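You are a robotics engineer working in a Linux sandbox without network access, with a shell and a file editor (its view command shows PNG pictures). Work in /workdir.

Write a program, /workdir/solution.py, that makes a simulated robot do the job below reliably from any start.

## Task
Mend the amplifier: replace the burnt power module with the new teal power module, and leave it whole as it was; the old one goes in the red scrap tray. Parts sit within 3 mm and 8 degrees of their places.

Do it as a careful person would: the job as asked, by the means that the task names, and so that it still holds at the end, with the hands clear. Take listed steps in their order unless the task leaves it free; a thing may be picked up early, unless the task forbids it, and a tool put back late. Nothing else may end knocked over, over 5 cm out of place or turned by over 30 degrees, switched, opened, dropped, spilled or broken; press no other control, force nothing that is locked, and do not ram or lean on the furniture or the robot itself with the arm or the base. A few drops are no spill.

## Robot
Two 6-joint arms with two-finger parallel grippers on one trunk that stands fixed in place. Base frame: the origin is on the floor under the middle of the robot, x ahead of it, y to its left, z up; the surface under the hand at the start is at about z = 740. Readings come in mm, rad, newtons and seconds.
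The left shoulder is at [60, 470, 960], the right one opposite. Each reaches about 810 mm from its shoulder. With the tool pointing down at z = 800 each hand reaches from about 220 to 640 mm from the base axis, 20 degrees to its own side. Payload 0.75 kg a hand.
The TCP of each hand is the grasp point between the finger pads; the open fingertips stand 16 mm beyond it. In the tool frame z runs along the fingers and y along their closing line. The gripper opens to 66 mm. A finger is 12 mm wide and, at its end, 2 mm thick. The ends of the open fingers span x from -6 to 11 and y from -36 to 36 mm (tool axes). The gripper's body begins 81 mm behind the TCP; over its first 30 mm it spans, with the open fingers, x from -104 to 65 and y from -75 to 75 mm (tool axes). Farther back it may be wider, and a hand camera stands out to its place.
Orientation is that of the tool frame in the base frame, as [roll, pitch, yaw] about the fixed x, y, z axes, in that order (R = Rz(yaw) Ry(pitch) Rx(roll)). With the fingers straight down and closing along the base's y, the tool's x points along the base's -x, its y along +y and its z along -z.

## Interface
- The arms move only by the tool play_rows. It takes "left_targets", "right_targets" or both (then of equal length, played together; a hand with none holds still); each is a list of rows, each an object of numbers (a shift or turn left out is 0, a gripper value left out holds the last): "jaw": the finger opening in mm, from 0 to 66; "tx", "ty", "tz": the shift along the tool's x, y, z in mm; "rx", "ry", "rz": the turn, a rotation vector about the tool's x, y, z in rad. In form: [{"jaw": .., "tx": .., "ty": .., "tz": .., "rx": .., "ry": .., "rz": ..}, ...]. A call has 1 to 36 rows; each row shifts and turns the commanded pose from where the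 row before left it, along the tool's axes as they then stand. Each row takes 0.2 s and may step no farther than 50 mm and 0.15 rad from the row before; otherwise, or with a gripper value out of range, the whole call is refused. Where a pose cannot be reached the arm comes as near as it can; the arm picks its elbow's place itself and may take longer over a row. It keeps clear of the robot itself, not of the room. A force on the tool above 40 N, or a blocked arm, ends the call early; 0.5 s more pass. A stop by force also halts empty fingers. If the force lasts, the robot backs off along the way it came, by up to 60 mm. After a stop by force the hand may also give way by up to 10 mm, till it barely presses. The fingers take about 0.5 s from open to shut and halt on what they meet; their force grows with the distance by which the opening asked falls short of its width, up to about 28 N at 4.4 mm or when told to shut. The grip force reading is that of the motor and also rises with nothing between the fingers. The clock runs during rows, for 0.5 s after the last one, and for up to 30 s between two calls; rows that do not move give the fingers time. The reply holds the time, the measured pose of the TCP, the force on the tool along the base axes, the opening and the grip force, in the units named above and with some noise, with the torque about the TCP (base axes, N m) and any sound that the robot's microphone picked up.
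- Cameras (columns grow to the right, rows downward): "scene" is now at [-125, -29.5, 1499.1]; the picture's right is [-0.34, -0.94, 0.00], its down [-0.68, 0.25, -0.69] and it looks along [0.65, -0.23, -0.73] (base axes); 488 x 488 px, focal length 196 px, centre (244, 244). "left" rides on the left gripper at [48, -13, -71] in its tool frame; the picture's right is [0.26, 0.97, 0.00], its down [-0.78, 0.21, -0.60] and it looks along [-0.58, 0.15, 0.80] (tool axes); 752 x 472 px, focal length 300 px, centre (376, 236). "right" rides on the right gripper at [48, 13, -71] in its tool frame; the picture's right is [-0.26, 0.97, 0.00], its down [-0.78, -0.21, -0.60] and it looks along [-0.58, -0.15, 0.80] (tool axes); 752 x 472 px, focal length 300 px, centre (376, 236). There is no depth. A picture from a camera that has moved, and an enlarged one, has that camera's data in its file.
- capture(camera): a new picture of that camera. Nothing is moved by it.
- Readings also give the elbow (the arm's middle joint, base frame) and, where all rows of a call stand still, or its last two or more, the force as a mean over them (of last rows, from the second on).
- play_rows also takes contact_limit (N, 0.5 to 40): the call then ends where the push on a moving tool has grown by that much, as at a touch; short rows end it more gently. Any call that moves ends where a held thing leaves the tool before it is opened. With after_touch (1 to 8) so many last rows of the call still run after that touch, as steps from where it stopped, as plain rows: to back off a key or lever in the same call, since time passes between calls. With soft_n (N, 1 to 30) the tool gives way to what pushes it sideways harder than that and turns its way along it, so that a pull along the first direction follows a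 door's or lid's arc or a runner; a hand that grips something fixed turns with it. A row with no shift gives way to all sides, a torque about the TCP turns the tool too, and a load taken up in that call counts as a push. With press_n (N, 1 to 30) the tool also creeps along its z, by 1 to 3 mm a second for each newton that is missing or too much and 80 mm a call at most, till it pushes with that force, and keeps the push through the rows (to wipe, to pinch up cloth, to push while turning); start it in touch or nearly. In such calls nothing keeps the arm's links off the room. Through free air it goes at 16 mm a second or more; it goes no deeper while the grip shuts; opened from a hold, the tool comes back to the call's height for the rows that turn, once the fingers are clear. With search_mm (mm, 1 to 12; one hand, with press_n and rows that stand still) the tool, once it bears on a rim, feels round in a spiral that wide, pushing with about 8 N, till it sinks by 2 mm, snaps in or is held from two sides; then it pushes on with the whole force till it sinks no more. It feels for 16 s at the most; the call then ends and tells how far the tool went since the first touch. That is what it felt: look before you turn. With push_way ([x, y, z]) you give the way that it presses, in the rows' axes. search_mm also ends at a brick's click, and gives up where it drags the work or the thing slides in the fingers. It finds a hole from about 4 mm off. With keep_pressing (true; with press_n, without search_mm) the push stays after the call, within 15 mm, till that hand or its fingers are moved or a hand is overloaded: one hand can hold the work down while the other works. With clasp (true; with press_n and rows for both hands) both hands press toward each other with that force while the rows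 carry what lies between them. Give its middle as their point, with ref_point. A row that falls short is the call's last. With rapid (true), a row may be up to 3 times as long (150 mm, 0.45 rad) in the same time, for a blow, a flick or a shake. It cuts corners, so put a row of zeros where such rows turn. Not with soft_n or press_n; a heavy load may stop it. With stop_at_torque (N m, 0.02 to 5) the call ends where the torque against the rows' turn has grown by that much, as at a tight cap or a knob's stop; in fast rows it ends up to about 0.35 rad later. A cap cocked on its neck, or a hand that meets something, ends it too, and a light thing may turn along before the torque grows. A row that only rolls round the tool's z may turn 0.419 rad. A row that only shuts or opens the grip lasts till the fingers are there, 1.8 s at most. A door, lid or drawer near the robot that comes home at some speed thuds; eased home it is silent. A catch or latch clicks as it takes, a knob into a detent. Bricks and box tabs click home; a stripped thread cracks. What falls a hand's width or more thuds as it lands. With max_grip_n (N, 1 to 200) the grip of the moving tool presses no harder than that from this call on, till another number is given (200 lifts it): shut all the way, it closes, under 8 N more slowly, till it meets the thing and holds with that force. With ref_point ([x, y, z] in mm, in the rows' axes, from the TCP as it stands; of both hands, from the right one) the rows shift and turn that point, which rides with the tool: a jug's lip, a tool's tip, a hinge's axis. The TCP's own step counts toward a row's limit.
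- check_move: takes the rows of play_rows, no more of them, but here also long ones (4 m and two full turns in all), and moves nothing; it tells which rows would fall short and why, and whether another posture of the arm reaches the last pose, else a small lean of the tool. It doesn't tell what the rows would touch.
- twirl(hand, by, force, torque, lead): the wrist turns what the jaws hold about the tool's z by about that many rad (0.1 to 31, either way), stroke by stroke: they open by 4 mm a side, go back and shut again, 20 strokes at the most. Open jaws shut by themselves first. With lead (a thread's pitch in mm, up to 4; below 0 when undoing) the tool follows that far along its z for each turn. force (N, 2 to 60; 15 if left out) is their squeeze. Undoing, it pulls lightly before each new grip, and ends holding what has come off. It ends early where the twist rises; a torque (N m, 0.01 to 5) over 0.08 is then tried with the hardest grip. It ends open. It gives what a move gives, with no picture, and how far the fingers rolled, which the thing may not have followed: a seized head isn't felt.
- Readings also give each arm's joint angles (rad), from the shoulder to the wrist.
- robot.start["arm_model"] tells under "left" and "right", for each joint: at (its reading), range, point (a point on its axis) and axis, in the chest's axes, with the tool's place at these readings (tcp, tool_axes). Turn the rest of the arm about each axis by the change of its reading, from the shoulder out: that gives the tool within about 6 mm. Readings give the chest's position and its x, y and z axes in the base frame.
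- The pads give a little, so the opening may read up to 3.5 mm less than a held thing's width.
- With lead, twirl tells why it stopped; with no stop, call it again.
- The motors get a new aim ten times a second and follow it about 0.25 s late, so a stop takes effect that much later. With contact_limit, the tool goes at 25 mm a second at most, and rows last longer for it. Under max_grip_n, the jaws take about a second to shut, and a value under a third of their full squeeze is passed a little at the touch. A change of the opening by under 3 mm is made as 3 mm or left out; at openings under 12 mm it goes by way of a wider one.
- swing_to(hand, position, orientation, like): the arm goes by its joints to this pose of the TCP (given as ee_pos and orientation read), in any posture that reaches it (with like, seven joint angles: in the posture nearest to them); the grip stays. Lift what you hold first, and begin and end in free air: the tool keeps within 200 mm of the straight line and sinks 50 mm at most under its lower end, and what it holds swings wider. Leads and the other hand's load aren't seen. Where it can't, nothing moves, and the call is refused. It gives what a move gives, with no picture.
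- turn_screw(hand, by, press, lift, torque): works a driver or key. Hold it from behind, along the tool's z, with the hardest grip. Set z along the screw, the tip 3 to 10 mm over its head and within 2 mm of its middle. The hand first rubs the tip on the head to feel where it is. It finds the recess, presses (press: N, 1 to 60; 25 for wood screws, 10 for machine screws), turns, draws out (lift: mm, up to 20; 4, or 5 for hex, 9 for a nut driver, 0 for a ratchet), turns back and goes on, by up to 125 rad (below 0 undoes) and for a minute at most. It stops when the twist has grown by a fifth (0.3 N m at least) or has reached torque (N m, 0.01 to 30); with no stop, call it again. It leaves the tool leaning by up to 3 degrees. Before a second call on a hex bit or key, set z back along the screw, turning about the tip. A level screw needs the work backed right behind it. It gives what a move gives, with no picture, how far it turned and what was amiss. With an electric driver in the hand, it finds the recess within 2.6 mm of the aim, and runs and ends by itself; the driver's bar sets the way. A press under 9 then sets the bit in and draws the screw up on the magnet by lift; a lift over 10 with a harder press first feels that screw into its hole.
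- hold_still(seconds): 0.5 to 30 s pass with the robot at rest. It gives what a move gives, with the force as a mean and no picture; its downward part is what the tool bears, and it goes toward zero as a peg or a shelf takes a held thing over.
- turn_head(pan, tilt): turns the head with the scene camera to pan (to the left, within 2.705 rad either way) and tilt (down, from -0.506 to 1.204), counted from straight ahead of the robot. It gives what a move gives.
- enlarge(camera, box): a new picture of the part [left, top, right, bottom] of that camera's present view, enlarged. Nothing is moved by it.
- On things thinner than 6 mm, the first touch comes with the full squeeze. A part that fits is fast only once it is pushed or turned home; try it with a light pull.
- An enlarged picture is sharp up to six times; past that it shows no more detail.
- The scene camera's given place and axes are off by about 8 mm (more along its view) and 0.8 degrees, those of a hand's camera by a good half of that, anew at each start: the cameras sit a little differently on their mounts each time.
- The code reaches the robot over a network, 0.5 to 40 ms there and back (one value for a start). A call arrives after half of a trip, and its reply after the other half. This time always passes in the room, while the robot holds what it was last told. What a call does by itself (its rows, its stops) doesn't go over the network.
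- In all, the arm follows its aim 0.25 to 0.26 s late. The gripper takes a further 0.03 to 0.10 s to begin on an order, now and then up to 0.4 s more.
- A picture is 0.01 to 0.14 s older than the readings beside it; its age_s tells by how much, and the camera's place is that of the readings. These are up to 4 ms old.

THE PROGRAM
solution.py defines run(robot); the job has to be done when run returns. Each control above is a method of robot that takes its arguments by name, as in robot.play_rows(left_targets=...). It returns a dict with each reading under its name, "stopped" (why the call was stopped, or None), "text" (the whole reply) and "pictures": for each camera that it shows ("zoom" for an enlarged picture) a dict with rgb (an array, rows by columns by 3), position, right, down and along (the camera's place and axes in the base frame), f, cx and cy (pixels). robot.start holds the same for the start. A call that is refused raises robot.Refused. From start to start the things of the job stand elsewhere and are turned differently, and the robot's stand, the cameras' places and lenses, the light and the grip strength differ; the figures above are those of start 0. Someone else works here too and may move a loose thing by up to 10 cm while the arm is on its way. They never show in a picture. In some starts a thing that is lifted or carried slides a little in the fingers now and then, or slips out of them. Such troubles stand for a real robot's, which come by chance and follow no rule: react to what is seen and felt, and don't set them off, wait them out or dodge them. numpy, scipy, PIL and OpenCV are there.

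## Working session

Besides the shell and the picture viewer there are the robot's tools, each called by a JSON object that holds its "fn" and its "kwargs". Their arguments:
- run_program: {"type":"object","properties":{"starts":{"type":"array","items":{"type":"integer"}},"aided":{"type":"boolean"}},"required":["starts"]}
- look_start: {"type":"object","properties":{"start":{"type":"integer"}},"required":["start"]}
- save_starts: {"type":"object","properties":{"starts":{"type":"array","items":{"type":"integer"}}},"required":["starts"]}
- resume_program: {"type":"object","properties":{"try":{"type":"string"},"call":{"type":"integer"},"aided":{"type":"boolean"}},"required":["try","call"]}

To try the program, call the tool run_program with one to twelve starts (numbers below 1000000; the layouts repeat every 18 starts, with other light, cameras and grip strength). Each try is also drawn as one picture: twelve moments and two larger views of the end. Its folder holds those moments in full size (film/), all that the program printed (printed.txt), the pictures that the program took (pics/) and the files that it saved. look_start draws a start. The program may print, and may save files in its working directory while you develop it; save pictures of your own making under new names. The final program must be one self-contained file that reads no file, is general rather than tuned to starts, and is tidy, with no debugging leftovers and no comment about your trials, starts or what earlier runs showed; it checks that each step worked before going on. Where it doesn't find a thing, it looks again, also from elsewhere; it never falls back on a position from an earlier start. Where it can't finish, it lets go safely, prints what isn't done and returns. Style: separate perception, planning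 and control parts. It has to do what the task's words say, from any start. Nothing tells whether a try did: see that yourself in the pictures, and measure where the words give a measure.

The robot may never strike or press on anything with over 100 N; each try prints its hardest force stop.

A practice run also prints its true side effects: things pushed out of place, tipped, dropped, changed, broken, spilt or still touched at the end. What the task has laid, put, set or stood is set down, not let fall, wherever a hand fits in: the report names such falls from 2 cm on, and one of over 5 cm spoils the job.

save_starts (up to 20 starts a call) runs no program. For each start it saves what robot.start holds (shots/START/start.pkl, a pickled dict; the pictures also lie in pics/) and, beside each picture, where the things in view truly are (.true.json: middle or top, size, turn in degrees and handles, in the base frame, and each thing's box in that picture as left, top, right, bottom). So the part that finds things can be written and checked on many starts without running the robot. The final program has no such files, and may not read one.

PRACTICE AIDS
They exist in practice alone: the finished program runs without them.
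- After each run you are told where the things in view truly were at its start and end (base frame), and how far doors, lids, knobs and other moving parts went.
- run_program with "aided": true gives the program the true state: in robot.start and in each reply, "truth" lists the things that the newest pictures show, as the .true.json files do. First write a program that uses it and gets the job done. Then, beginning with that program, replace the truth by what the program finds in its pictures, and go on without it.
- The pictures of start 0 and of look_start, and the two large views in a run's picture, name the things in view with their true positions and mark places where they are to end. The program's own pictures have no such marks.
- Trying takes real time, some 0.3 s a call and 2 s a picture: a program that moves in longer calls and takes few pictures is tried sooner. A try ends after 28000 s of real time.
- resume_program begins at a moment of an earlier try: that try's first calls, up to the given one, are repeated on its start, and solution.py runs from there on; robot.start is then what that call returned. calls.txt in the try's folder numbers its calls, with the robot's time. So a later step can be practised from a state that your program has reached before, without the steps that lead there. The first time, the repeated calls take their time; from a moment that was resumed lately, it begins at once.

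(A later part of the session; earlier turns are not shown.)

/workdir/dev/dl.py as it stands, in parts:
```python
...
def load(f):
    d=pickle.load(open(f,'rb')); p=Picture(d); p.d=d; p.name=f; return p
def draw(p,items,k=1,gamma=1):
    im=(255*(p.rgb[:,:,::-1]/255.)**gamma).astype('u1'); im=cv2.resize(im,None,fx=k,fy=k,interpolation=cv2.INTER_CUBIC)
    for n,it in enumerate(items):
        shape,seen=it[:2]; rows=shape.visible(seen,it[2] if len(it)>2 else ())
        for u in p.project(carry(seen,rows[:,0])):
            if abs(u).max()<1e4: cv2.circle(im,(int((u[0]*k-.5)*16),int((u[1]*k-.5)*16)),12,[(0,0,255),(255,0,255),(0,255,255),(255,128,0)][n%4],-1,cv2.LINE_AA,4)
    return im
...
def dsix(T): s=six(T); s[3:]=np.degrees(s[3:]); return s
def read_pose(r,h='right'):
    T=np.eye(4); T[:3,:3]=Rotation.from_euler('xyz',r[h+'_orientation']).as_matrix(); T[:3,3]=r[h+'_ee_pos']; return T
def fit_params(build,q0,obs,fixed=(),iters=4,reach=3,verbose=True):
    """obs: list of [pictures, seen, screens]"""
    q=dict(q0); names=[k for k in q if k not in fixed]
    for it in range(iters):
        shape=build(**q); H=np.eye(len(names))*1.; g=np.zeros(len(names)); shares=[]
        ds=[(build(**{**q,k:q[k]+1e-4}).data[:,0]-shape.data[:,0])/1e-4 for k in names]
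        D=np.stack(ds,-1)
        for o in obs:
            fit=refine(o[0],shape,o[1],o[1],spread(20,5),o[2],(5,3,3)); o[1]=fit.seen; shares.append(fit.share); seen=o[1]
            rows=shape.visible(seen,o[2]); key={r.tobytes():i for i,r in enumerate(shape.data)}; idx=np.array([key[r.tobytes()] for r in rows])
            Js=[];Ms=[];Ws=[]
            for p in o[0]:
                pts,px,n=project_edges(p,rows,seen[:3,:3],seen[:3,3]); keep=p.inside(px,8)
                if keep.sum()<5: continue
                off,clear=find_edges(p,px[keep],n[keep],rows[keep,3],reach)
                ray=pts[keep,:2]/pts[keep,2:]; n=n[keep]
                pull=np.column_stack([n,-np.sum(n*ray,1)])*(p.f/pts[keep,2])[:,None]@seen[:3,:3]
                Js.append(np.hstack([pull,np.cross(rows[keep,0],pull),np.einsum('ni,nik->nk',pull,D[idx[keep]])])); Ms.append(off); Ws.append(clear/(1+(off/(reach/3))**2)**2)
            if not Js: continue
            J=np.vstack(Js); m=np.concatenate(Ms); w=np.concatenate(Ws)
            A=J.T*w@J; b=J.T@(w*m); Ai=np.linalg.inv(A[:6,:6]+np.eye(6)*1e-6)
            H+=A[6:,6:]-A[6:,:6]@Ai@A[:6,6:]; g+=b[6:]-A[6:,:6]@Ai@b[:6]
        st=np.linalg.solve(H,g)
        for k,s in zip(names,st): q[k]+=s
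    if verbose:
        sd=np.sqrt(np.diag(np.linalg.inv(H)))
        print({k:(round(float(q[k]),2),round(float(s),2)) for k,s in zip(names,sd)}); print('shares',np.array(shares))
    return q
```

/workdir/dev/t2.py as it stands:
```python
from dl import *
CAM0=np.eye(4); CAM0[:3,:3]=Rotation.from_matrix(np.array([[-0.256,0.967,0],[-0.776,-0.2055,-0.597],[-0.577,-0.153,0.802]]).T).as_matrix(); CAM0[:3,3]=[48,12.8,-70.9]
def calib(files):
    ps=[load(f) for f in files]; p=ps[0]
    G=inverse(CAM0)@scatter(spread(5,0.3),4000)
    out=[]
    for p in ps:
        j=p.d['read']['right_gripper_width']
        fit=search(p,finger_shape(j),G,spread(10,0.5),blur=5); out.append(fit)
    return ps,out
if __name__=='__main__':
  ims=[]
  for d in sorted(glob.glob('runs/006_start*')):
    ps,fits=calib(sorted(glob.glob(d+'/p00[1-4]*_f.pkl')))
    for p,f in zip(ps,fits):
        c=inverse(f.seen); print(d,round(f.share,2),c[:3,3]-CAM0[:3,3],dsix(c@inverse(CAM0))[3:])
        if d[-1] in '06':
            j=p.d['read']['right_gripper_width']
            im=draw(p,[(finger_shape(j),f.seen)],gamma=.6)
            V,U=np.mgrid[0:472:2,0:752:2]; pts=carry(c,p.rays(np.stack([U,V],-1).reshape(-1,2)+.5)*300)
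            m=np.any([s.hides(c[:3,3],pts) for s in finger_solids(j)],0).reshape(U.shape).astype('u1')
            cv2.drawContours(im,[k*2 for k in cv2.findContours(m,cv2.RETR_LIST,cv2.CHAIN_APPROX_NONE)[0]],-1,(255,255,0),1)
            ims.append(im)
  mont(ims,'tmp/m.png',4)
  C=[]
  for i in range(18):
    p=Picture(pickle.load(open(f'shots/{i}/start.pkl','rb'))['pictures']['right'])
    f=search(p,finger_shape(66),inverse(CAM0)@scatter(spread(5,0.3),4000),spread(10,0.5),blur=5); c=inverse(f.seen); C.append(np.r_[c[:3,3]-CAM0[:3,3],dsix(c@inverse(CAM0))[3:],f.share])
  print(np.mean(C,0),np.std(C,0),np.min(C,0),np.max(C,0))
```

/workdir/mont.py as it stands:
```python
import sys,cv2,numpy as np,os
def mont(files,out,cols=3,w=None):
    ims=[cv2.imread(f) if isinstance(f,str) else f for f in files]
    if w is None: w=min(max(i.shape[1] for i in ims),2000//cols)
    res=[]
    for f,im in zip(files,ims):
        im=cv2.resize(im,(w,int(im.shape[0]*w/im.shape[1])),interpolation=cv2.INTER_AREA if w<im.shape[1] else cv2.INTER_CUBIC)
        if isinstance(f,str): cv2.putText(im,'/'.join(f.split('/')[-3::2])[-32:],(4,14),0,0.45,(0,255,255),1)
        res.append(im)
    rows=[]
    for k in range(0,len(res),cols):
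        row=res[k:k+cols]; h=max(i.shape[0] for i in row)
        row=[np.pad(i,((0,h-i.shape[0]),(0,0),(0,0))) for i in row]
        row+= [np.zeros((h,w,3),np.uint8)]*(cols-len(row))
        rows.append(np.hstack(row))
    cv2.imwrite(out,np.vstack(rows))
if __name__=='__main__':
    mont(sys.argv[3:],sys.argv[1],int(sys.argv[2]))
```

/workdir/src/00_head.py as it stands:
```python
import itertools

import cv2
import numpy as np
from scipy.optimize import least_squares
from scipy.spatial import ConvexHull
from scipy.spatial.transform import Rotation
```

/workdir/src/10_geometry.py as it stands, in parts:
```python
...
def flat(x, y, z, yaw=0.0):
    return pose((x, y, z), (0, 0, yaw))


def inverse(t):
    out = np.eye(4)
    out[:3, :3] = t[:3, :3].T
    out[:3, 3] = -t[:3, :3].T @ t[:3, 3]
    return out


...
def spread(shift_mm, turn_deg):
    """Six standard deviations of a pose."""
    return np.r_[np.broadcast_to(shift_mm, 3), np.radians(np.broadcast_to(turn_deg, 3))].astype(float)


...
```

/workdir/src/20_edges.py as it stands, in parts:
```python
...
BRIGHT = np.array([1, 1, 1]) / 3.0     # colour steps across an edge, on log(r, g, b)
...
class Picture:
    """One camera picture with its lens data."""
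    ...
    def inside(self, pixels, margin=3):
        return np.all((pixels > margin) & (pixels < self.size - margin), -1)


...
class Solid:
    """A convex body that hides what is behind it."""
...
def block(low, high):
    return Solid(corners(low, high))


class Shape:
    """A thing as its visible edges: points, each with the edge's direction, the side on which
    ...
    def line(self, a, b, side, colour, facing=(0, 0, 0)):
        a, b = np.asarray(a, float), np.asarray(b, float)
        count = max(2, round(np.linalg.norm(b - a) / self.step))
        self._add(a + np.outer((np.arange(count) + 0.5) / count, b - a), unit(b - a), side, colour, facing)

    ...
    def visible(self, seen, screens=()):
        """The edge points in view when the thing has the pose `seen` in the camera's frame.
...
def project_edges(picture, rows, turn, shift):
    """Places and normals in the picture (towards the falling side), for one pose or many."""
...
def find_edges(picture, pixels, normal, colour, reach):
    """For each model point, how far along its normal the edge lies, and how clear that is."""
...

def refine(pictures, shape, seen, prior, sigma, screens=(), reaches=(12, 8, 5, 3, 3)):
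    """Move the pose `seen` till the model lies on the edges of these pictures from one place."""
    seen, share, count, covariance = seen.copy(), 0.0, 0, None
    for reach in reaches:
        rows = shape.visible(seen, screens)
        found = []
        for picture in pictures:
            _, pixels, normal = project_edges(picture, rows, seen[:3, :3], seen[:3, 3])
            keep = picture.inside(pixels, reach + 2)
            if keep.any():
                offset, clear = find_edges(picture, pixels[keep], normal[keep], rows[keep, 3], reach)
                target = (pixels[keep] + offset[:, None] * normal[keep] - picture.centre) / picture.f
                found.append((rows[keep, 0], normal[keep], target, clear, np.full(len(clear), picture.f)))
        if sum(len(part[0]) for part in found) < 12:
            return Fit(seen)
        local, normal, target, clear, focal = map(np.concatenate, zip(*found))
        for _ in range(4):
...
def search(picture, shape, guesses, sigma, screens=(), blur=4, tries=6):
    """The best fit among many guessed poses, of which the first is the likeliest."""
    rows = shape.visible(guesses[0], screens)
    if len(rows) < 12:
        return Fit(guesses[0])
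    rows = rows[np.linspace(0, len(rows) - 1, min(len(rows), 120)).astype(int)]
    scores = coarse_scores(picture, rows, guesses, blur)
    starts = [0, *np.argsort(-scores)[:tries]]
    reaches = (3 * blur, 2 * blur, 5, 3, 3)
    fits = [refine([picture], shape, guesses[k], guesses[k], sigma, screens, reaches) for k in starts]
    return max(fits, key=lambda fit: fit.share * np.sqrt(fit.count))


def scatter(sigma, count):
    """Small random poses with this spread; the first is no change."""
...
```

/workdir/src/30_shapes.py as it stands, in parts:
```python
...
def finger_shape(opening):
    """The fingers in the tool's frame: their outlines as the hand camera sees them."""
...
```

View /workdir/tmp/m.png

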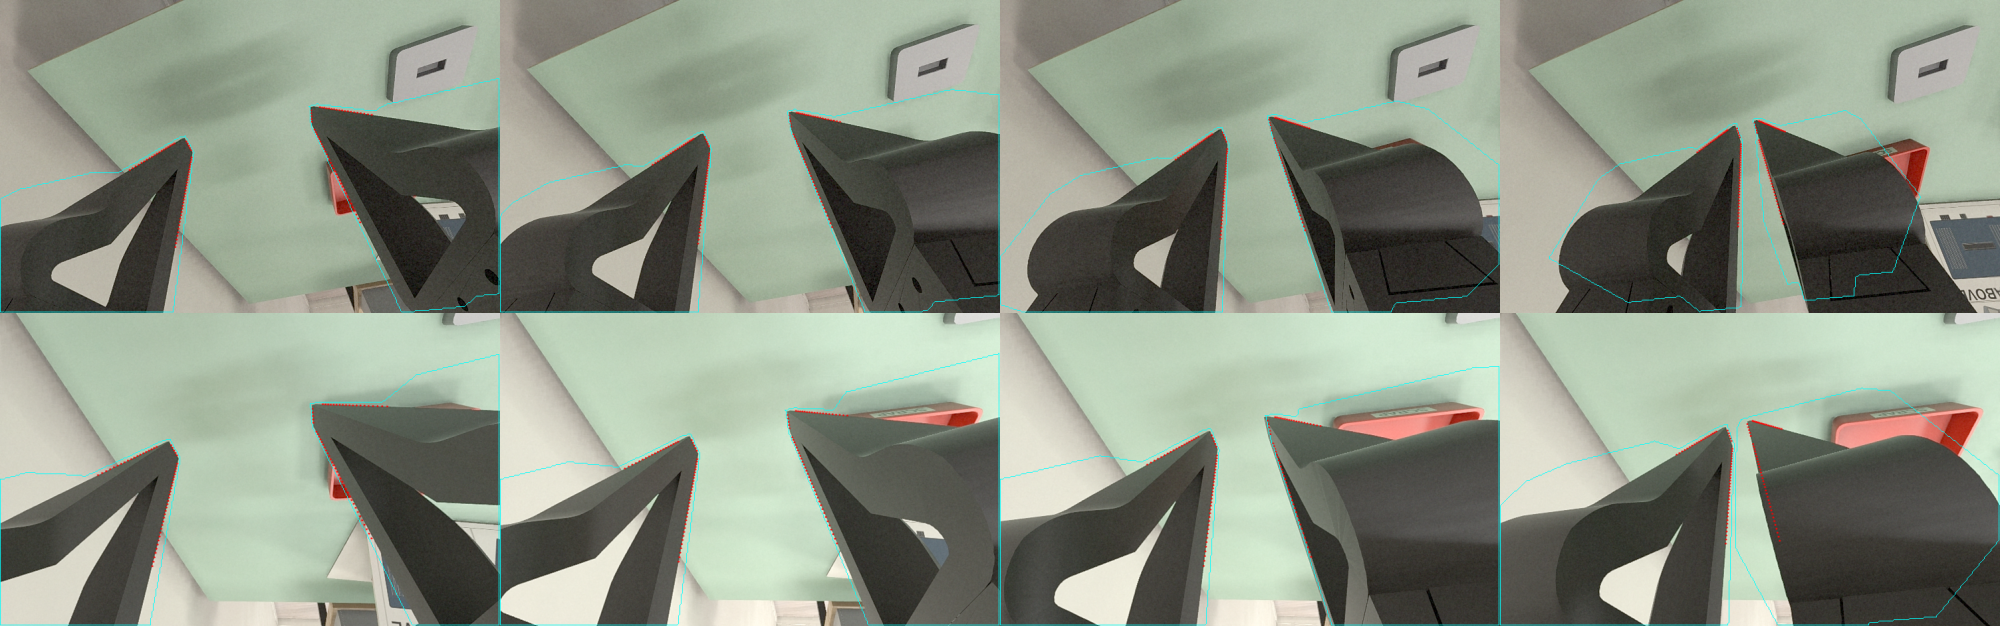

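```bash
cd /workdir; python3 - <<'EOF'
import re
s=open('src/20_edges.py').read()
s=s.replace('''def refine(pictures, shape, seen, prior, sigma, screens=(), reaches=(12, 8, 5, 3, 3)):
    """Move the pose `seen` till the model lies on the edges of these pictures from one place."""''','''def refine(views, seen, prior, sigma, screens=(), reaches=(12, 8, 5, 3, 3)):
    """Move the pose `seen` till the model lies on the pictures' edges.
    Views are (picture, shape), all taken from one place."""''')
s=s.replace('''        rows = shape.visible(seen, screens)
        found = []
        for picture in pictures:
''','''        found = []
        for picture, shape in views:
            rows = shape.visible(seen, screens)
''')
s=s.replace("refine([picture], shape, guesses[k]","refine([(picture, shape)], guesses[k]")
open('src/20_edges.py','w').write(s)
s=open('dev/dl.py').read()
s=s[:s.index('def fit_params')]+'''
CAM0=np.eye(4); CAM0[:3,:3]=Rotation.from_matrix(np.array([[-0.256,0.967,0],[-0.776,-0.2055,-0.597],[-0.577,-0.153,0.802]]).T).as_matrix(); CAM0[:3,3]=[48,12.8,-70.9]
def fit_params(build,q0,obs,fixed=(),iters=4,reach=3,verbose=True,sigma=None,per_pic=False):
    """obs: list of [pictures, seen, screens, (prior)]"""
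    q=dict(q0); names=[k for k in q if k not in fixed]; sigma=spread(20,5) if sigma is None else sigma
    for it in range(iters):
        cache={}
        def get(p):
            key=id(p) if per_pic else 0
            if key not in cache:
                a=(p,) if per_pic else ()
                shape=build(*a,**q); cache[key]=shape,np.stack([(build(*a,**{**q,k:q[k]+1e-5}).data[:,0]-shape.data[:,0])/1e-5 for k in names],-1),{r.tobytes():i for i,r in enumerate(shape.data)}
            return cache[key]
        H=np.eye(len(names))*1.; g=np.zeros(len(names)); shares=[]
        for o in obs:
            prior=o[3] if len(o)>3 else o[1]
            fit=refine([(p,get(p)[0]) for p in o[0]],o[1],prior,sigma,o[2],(5,3,3)); o[1]=fit.seen; shares.append(fit.share); seen=o[1]
            Js=[];Ms=[];Ws=[]
            for p in o[0]:
                shape,D,key=get(p)
                rows=shape.visible(seen,o[2]); idx=np.array([key[r.tobytes()] for r in rows])
                pts,px,n=project_edges(p,rows,seen[:3,:3],seen[:3,3]); keep=p.inside(px,8)
                if keep.sum()<5: continue
                off,clear=find_edges(p,px[keep],n[keep],rows[keep,3],reach)
                ray=pts[keep,:2]/pts[keep,2:]; n=n[keep]
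                pull=np.column_stack([n,-np.sum(n*ray,1)])*(p.f/pts[keep,2])[:,None]@seen[:3,:3]
                Js.append(np.hstack([pull,np.cross(rows[keep,0],pull),np.einsum('ni,nik->nk',pull,D[idx[keep]])])); Ms.append(off); Ws.append(clear/(1+(off/(reach/3))**2)**2)
            if not Js: continue
            J=np.vstack(Js); m=np.concatenate(Ms); w=np.concatenate(Ws)
            A=J.T*w@J; b=J.T@(w*m); A[:6,:6]+=np.diag(sigma**-2); b[:6]-=six(inverse(prior)@seen)/sigma**2; Ai=np.linalg.inv(A[:6,:6])
            H+=A[6:,6:]-A[6:,:6]@Ai@A[:6,6:]; g+=b[6:]-A[6:,:6]@Ai@b[:6]
        st=np.linalg.solve(H,g)
        for k,s in zip(names,st): q[k]+=s
    if verbose:
        sd=np.sqrt(np.diag(np.linalg.inv(H)))
        print(' '.join(f'{k}={q[k]:.2f}({s:.2f})' for k,s in zip(names,sd))); print('shares',np.array(shares))
    return q
'''
open('dev/dl.py','w').write(s)
EOF
cat > dev/t3.py <<'EOF'
from dl import *
def build(p,**q):
    opening=p.j
    shape = Shape(1.5)
    for s,k in ((-1,'a'),(1,'b')):
        def at(x, y, z):
            return np.array([x, s * (y + opening / 2), z])
        tip_out, ridge = at(q['near'+k], q['th'+k], 16), at(q['rx'+k], q['ry'+k], -20)
        tip_in, heel = at(q['far'+k], 0, 16), at(q['hx'+k], q['hy'+k], -30)
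        shape.line(tip_out + 0.1 * (ridge - tip_out), tip_out + 0.75 * (ridge - tip_out), s * EY + EZ, -BRIGHT)
        shape.line(at(4, 0, 16), at(-3.5, 0, 16), -s * EY, -BRIGHT)
        shape.line(tip_in + 0.05 * (heel - tip_in), heel, -s * EY, -BRIGHT)
    return shape
q=dict(neara=5.7,tha=2.56,rxa=13.6,rya=17.35,fara=-3.7,hxa=-20.5,hya=5,nearb=6.5,thb=1.25,rxb=13.6,ryb=17.35,farb=-3.5,hxb=-24,hyb=5)
obs=[]
def first(p): return search(p,finger_shape(66),inverse(CAM0)@scatter(spread(5,0.3),4000),spread(10,0.5),blur=5).seen
for d in sorted(glob.glob('runs/006_start*')):
    ps=[load(f) for f in sorted(glob.glob(d+'/p00[1-3]*_f.pkl'))]
    for p in ps: p.j=p.d['read']['right_gripper_width']
    obs.append([ps,first(ps[0]),(),inverse(CAM0)])
for i in range(18):
    if i in(0,3,4,9,12,16): continue
    p=Picture(pickle.load(open(f'shots/{i}/start.pkl','rb'))['pictures']['right']); p.j=66
    obs.append([[p],first(p),(),inverse(CAM0)])
q=fit_params(build,q,obs,per_pic=True,sigma=spread(4,.3),iters=8,fixed=('tha','thb'))
C=np.array([np.r_[inverse(o[1])[:3,3]-CAM0[:3,3],dsix(inverse(o[1])@inverse(CAM0))[3:]] for o in obs]); print(C[:6],C.mean(0),C.std(0))
for o in obs[:6]:
    for p in o[0]:
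        f=refine([(p,build(p,**q))],o[1],inverse(CAM0),spread(4,.3)); print(dsix(inverse(o[1])@f.seen),end='')
    print()
EOF
python3 dev/t3.py
```

```text
neara=6.66(0.34) rxa=14.30(0.38) rya=17.02(0.61) fara=-3.00(0.34) hxa=-19.62(0.39) hya=4.58(0.15) nearb=7.40(0.34) rxb=14.58(0.37) ryb=17.25(0.37) farb=-2.73(0.35) hxb=-19.28(0.38) hyb=4.63(0.09)
shares [0.99 1.   0.99 1.   1.   0.99 0.99 0.94 0.98 1.   1.   1.   0.97 0.99 0.99 1.   1.   0.96]
[[ 3.62  1.16 -4.1  -0.4  -0.08 -0.07]
 [ 0.23  3.02 -0.8   0.18 -0.06 -0.1 ]
 [-7.29  2.2   3.76 -0.1   0.17 -0.18]
 [-0.15 -0.71  5.24 -0.    0.47 -0.37]
 [ 3.74  2.14 -5.81 -0.    0.09  0.05]
 [-0.48 -2.49 -2.17  0.11 -0.08  0.34]] [-0.81  0.17 -0.03  0.01 -0.01 -0.01] [3.39 2.93 4.41 0.21 0.2  0.22]
[-0.18 -0.05  0.12 -0.05  0.07 -0.04][ 0.03  0.01 -0.29 -0.04  0.01 -0.07][ 0.18  0.06 -0.59 -0.05 -0.07 -0.17]
[-0.07  0.02 -0.08  0.01  0.04  0.01][-0.15 -0.01  0.11  0.    0.    0.01][-0.19 -0.03  0.21  0.02 -0.08 -0.01]
[-0.1   0.01 -0.02  0.02 -0.01  0.  ][-0.11  0.01  0.01  0.01  0.01  0.02][-0.15 -0.02  0.14  0.01 -0.    0.03]
[-0.06  0.   -0.09 -0.01 -0.03  0.02][-0.13 -0.02  0.06 -0.03 -0.01 -0.04][-0.28 -0.08  0.42 -0.07  0.01 -0.2 ]
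[-0.12  0.    0.04  0.01  0.02  0.01][-0.01  0.03 -0.19  0.01 -0.01  0.01][-0.38 -0.09  0.62  0.02 -0.03 -0.  ]
[-0.12  0.01  0.04  0.03  0.05  0.  ][-0.01  0.03 -0.18  0.02 -0.01  0.03][-0.35 -0.03  0.57  0.06 -0.06  0.17]
```

```bash
cd /workdir; cat > src/30_shapes.py <<'EOF'
# ---------------------------------------------------------------------------
# Perception: the shapes of the things
# ---------------------------------------------------------------------------

def finger_shape(opening):
    """The fingers in the tool's frame: their outlines as the hand camera sees them."""
    shape = Shape(1.5)
    for s in (-1, 1):
        tip, ridge, near, far, heel = (np.array([x, s * (y + opening / 2), z]) for x, y, z in (
            (7.55, 3.4, 12.4), (13.4, 13.35, -11), (4.8, 0, 16), (-2.1, 0, 16), (-18.65, 4.6, -30)))
        shape.line(tip + (1.0, 0, 0), ridge, s * EY + EZ, -BRIGHT)
        shape.line(near, far, -s * EY, -BRIGHT)
        shape.line(far + 0.05 * (heel - far), heel, -s * EY, -BRIGHT)
    return shape


@functools.lru_cache(maxsize=None)
def finger_solids(opening):
    blade = [(8.4, -0.6, 16.6), (8.4, 2.8, 16.6), (-2.7, -0.6, 16.6), (-2.7, 2.8, 16.6),
             (16, 3, -20), (16, 18, -20), (-34, 6.5, -70), (-34, 30, -70), (16, 30, -70), (16, 6.5, -70)]
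    knuckle = [(x, y, z) for y in (6, 30) for x, z in ((12, -22), (19, -28), (24, -35), (26, -44), (24, -70), (0, -70))]
    return [Solid([(x, s * (y + opening / 2), z) for x, y, z in part]) for s in (-1, 1) for part in (blade, knuckle)]


EOF
sed -i 's/(7.55, 3.4, 12.4)/(8.55, 3.4, 12.4)/; s/tip + (1.0, 0, 0), ridge/tip, ridge/' src/30_shapes.py
sed -i 's/^import itertools/import functools\nimport itertools/' src/00_head.py
cat >> dev/dl.py <<'EOF'
def calib(d):
    ps=[load(f) for f in sorted(glob.glob(d+'/p*_f.pkl'))[:3]]
    js=[p.d['read']['right_gripper_width'] for p in ps]
    f=search(ps[0],finger_shape(js[0]),inverse(CAM0)@scatter(spread(5,0.3),4000),spread(10,0.5),blur=5)
    f=refine([(p,finger_shape(j)) for p,j in zip(ps,js)],f.seen,inverse(CAM0),spread(4,.3),reaches=(5,3,3,2))
    return f.seen
def scr(p,tool): return [(finger_solids(round(p.d['read']['right_gripper_width'])),tool)]
EOF
cat > dev/t4.py <<'EOF'
from dl import *
def build(hx=60,hy=88,tx=59.7,ty=87.7,s0=47.5,sp=6,sw=1.3,sl=42,sz=0.3,bx=7,bz=22,by=35,cx=5.5,cz=24,lx=6,ly=34):
    shape=Shape(3)
    for s in(-1,1):
        for (a,b,side) in (((s*hx,-81,0),(s*hx,81,0),s*EX),((-53,s*hy,0),(53,s*hy,0),s*EY)): shape.line(a,b,side,BLUE,-side)
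        for (a,b,side) in (((s*tx,-81,0),(s*tx,81,0),s*EX),((-53,s*ty,0),(53,s*ty,0),s*EY)): shape.line(a,b,side,BRIGHT,side)
        for k in range(6):
            y=s*(s0+k*sp)
            for e in(-1,1):
                if k in (0,5): shape.line((-40,y+e*sw,sz),(40,y+e*sw,sz),e*EY,-BRIGHT)
                shape.line((e*sl,y-.8,sz),(e*sl,y+.8,sz),e*EX,-BRIGHT)
        shape.line((s*bx,-32,bz),(s*bx,32,bz),s*EX+EZ*.5,-BRIGHT,-s*EX+.25*EZ)
        shape.line((-4.5,s*by,cz),(4.5,s*by,cz),s*EY,-BRIGHT,-s*EY)
        shape.line((-5,s*ly,0),(5,s*ly,0),s*EY,-BRIGHT,s*EY)
    shape.solids=[block((-6,-35,15),(6,35,22)),block((-5.5,26,0),(5.5,33.5,15)),block((-5.5,-33.5,0),(5.5,-26,15))]
    return shape
if __name__=='__main__':
    obs=[];ims=[]
    for d,x in (('0',455),('3',455),('4',405),('9',355),('12',405),('16',355)):
        d='runs/006_start'+d; tool=calib(d); print(d,inverse(tool)[:3,3]-CAM0[:3,3])
        for f in sorted(glob.glob(d+'/p*_right.pkl')):
            p=load(f); prior=tool@inverse(read_pose(p.d['read']))@flat(x,-30,803)
            fit=search(p,build(),prior@scatter(spread(8,2.5),3000),spread(30,8),scr(p,tool),blur=5)
            obs.append([[p],fit.seen,scr(p,tool)]); p.x=x; p.tool=tool
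    q=fit_params(build,dict(hx=60,hy=88,tx=59.7,ty=87.7,s0=47.5,sp=6,sw=1.3,sl=42,sz=0.3,bx=7,bz=22,by=35,cx=5.5,cz=24,lx=6,ly=34),obs,fixed=('hx','cx','lx'))
    mont([draw(o[0][0],[(build(**q),o[1],o[2])],2)[:700,300:1300] for o in obs[2::18]],'tmp/m.png',2)
    pickle.dump([(o[0][0].name,o[0][0].d['read'],flat(o[0][0].x,-30,803)@inverse(o[1])@o[0][0].tool) for o in obs],open('tmp/kin.pkl','wb'))
EOF
time python3 dev/t4.py
```

```text
runs/006_start0 [ 4.48  1.25 -4.06]
runs/006_start3 [ 0.65 -0.54  5.19]
runs/006_start4 [ 4.56  2.35 -5.81]
runs/006_start9 [ 0.39 -2.19 -2.1 ]
runs/006_start12 [ 1.07  3.28 -0.75]
runs/006_start16 [-6.52  2.47  3.76]
hy=88.12(0.05) tx=59.61(0.06) ty=87.42(0.05) s0=47.95(0.03) sp=6.00(0.00) sw=1.49(0.01) sl=42.12(0.02) sz=0.47(0.05) bx=6.99(0.01) bz=22.81(0.08) by=35.72(0.11) cz=23.53(0.13) ly=33.87(0.06)
shares [1.   1.   1.   1.   0.95 1.   0.99 0.99 0.99 0.99 0.97 0.99 1.   1.   1.   0.99 0.99 1.   1.   1.   0.99 0.94 0.99 0.99 1.   0.99 1.   0.98 1.   1.   1.   0.99 0.98 1.   0.99 1.   1.   1.   0.96
 1.   1.   0.99 1.   1.   0.98 0.99 1.   1.   0.99 0.99 0.99 1.   0.99 1.   0.99 0.94 1.   0.99 0.99 0.98 0.99 0.99 0.99 0.99 1.   1.   1.   1.   1.   1.   1.   0.99 0.96 1.   0.99 0.99 0.99 1.
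 0.99 1.   0.99 0.99 1.   1.   1.   0.99 0.99 1.   0.99 0.98 1.   1.   1.   1.   1.   1.   1.   1.   0.99 1.   1.   1.  ]
real	0m46.028s
user	0m40.692s
sys	0m2.901s
```

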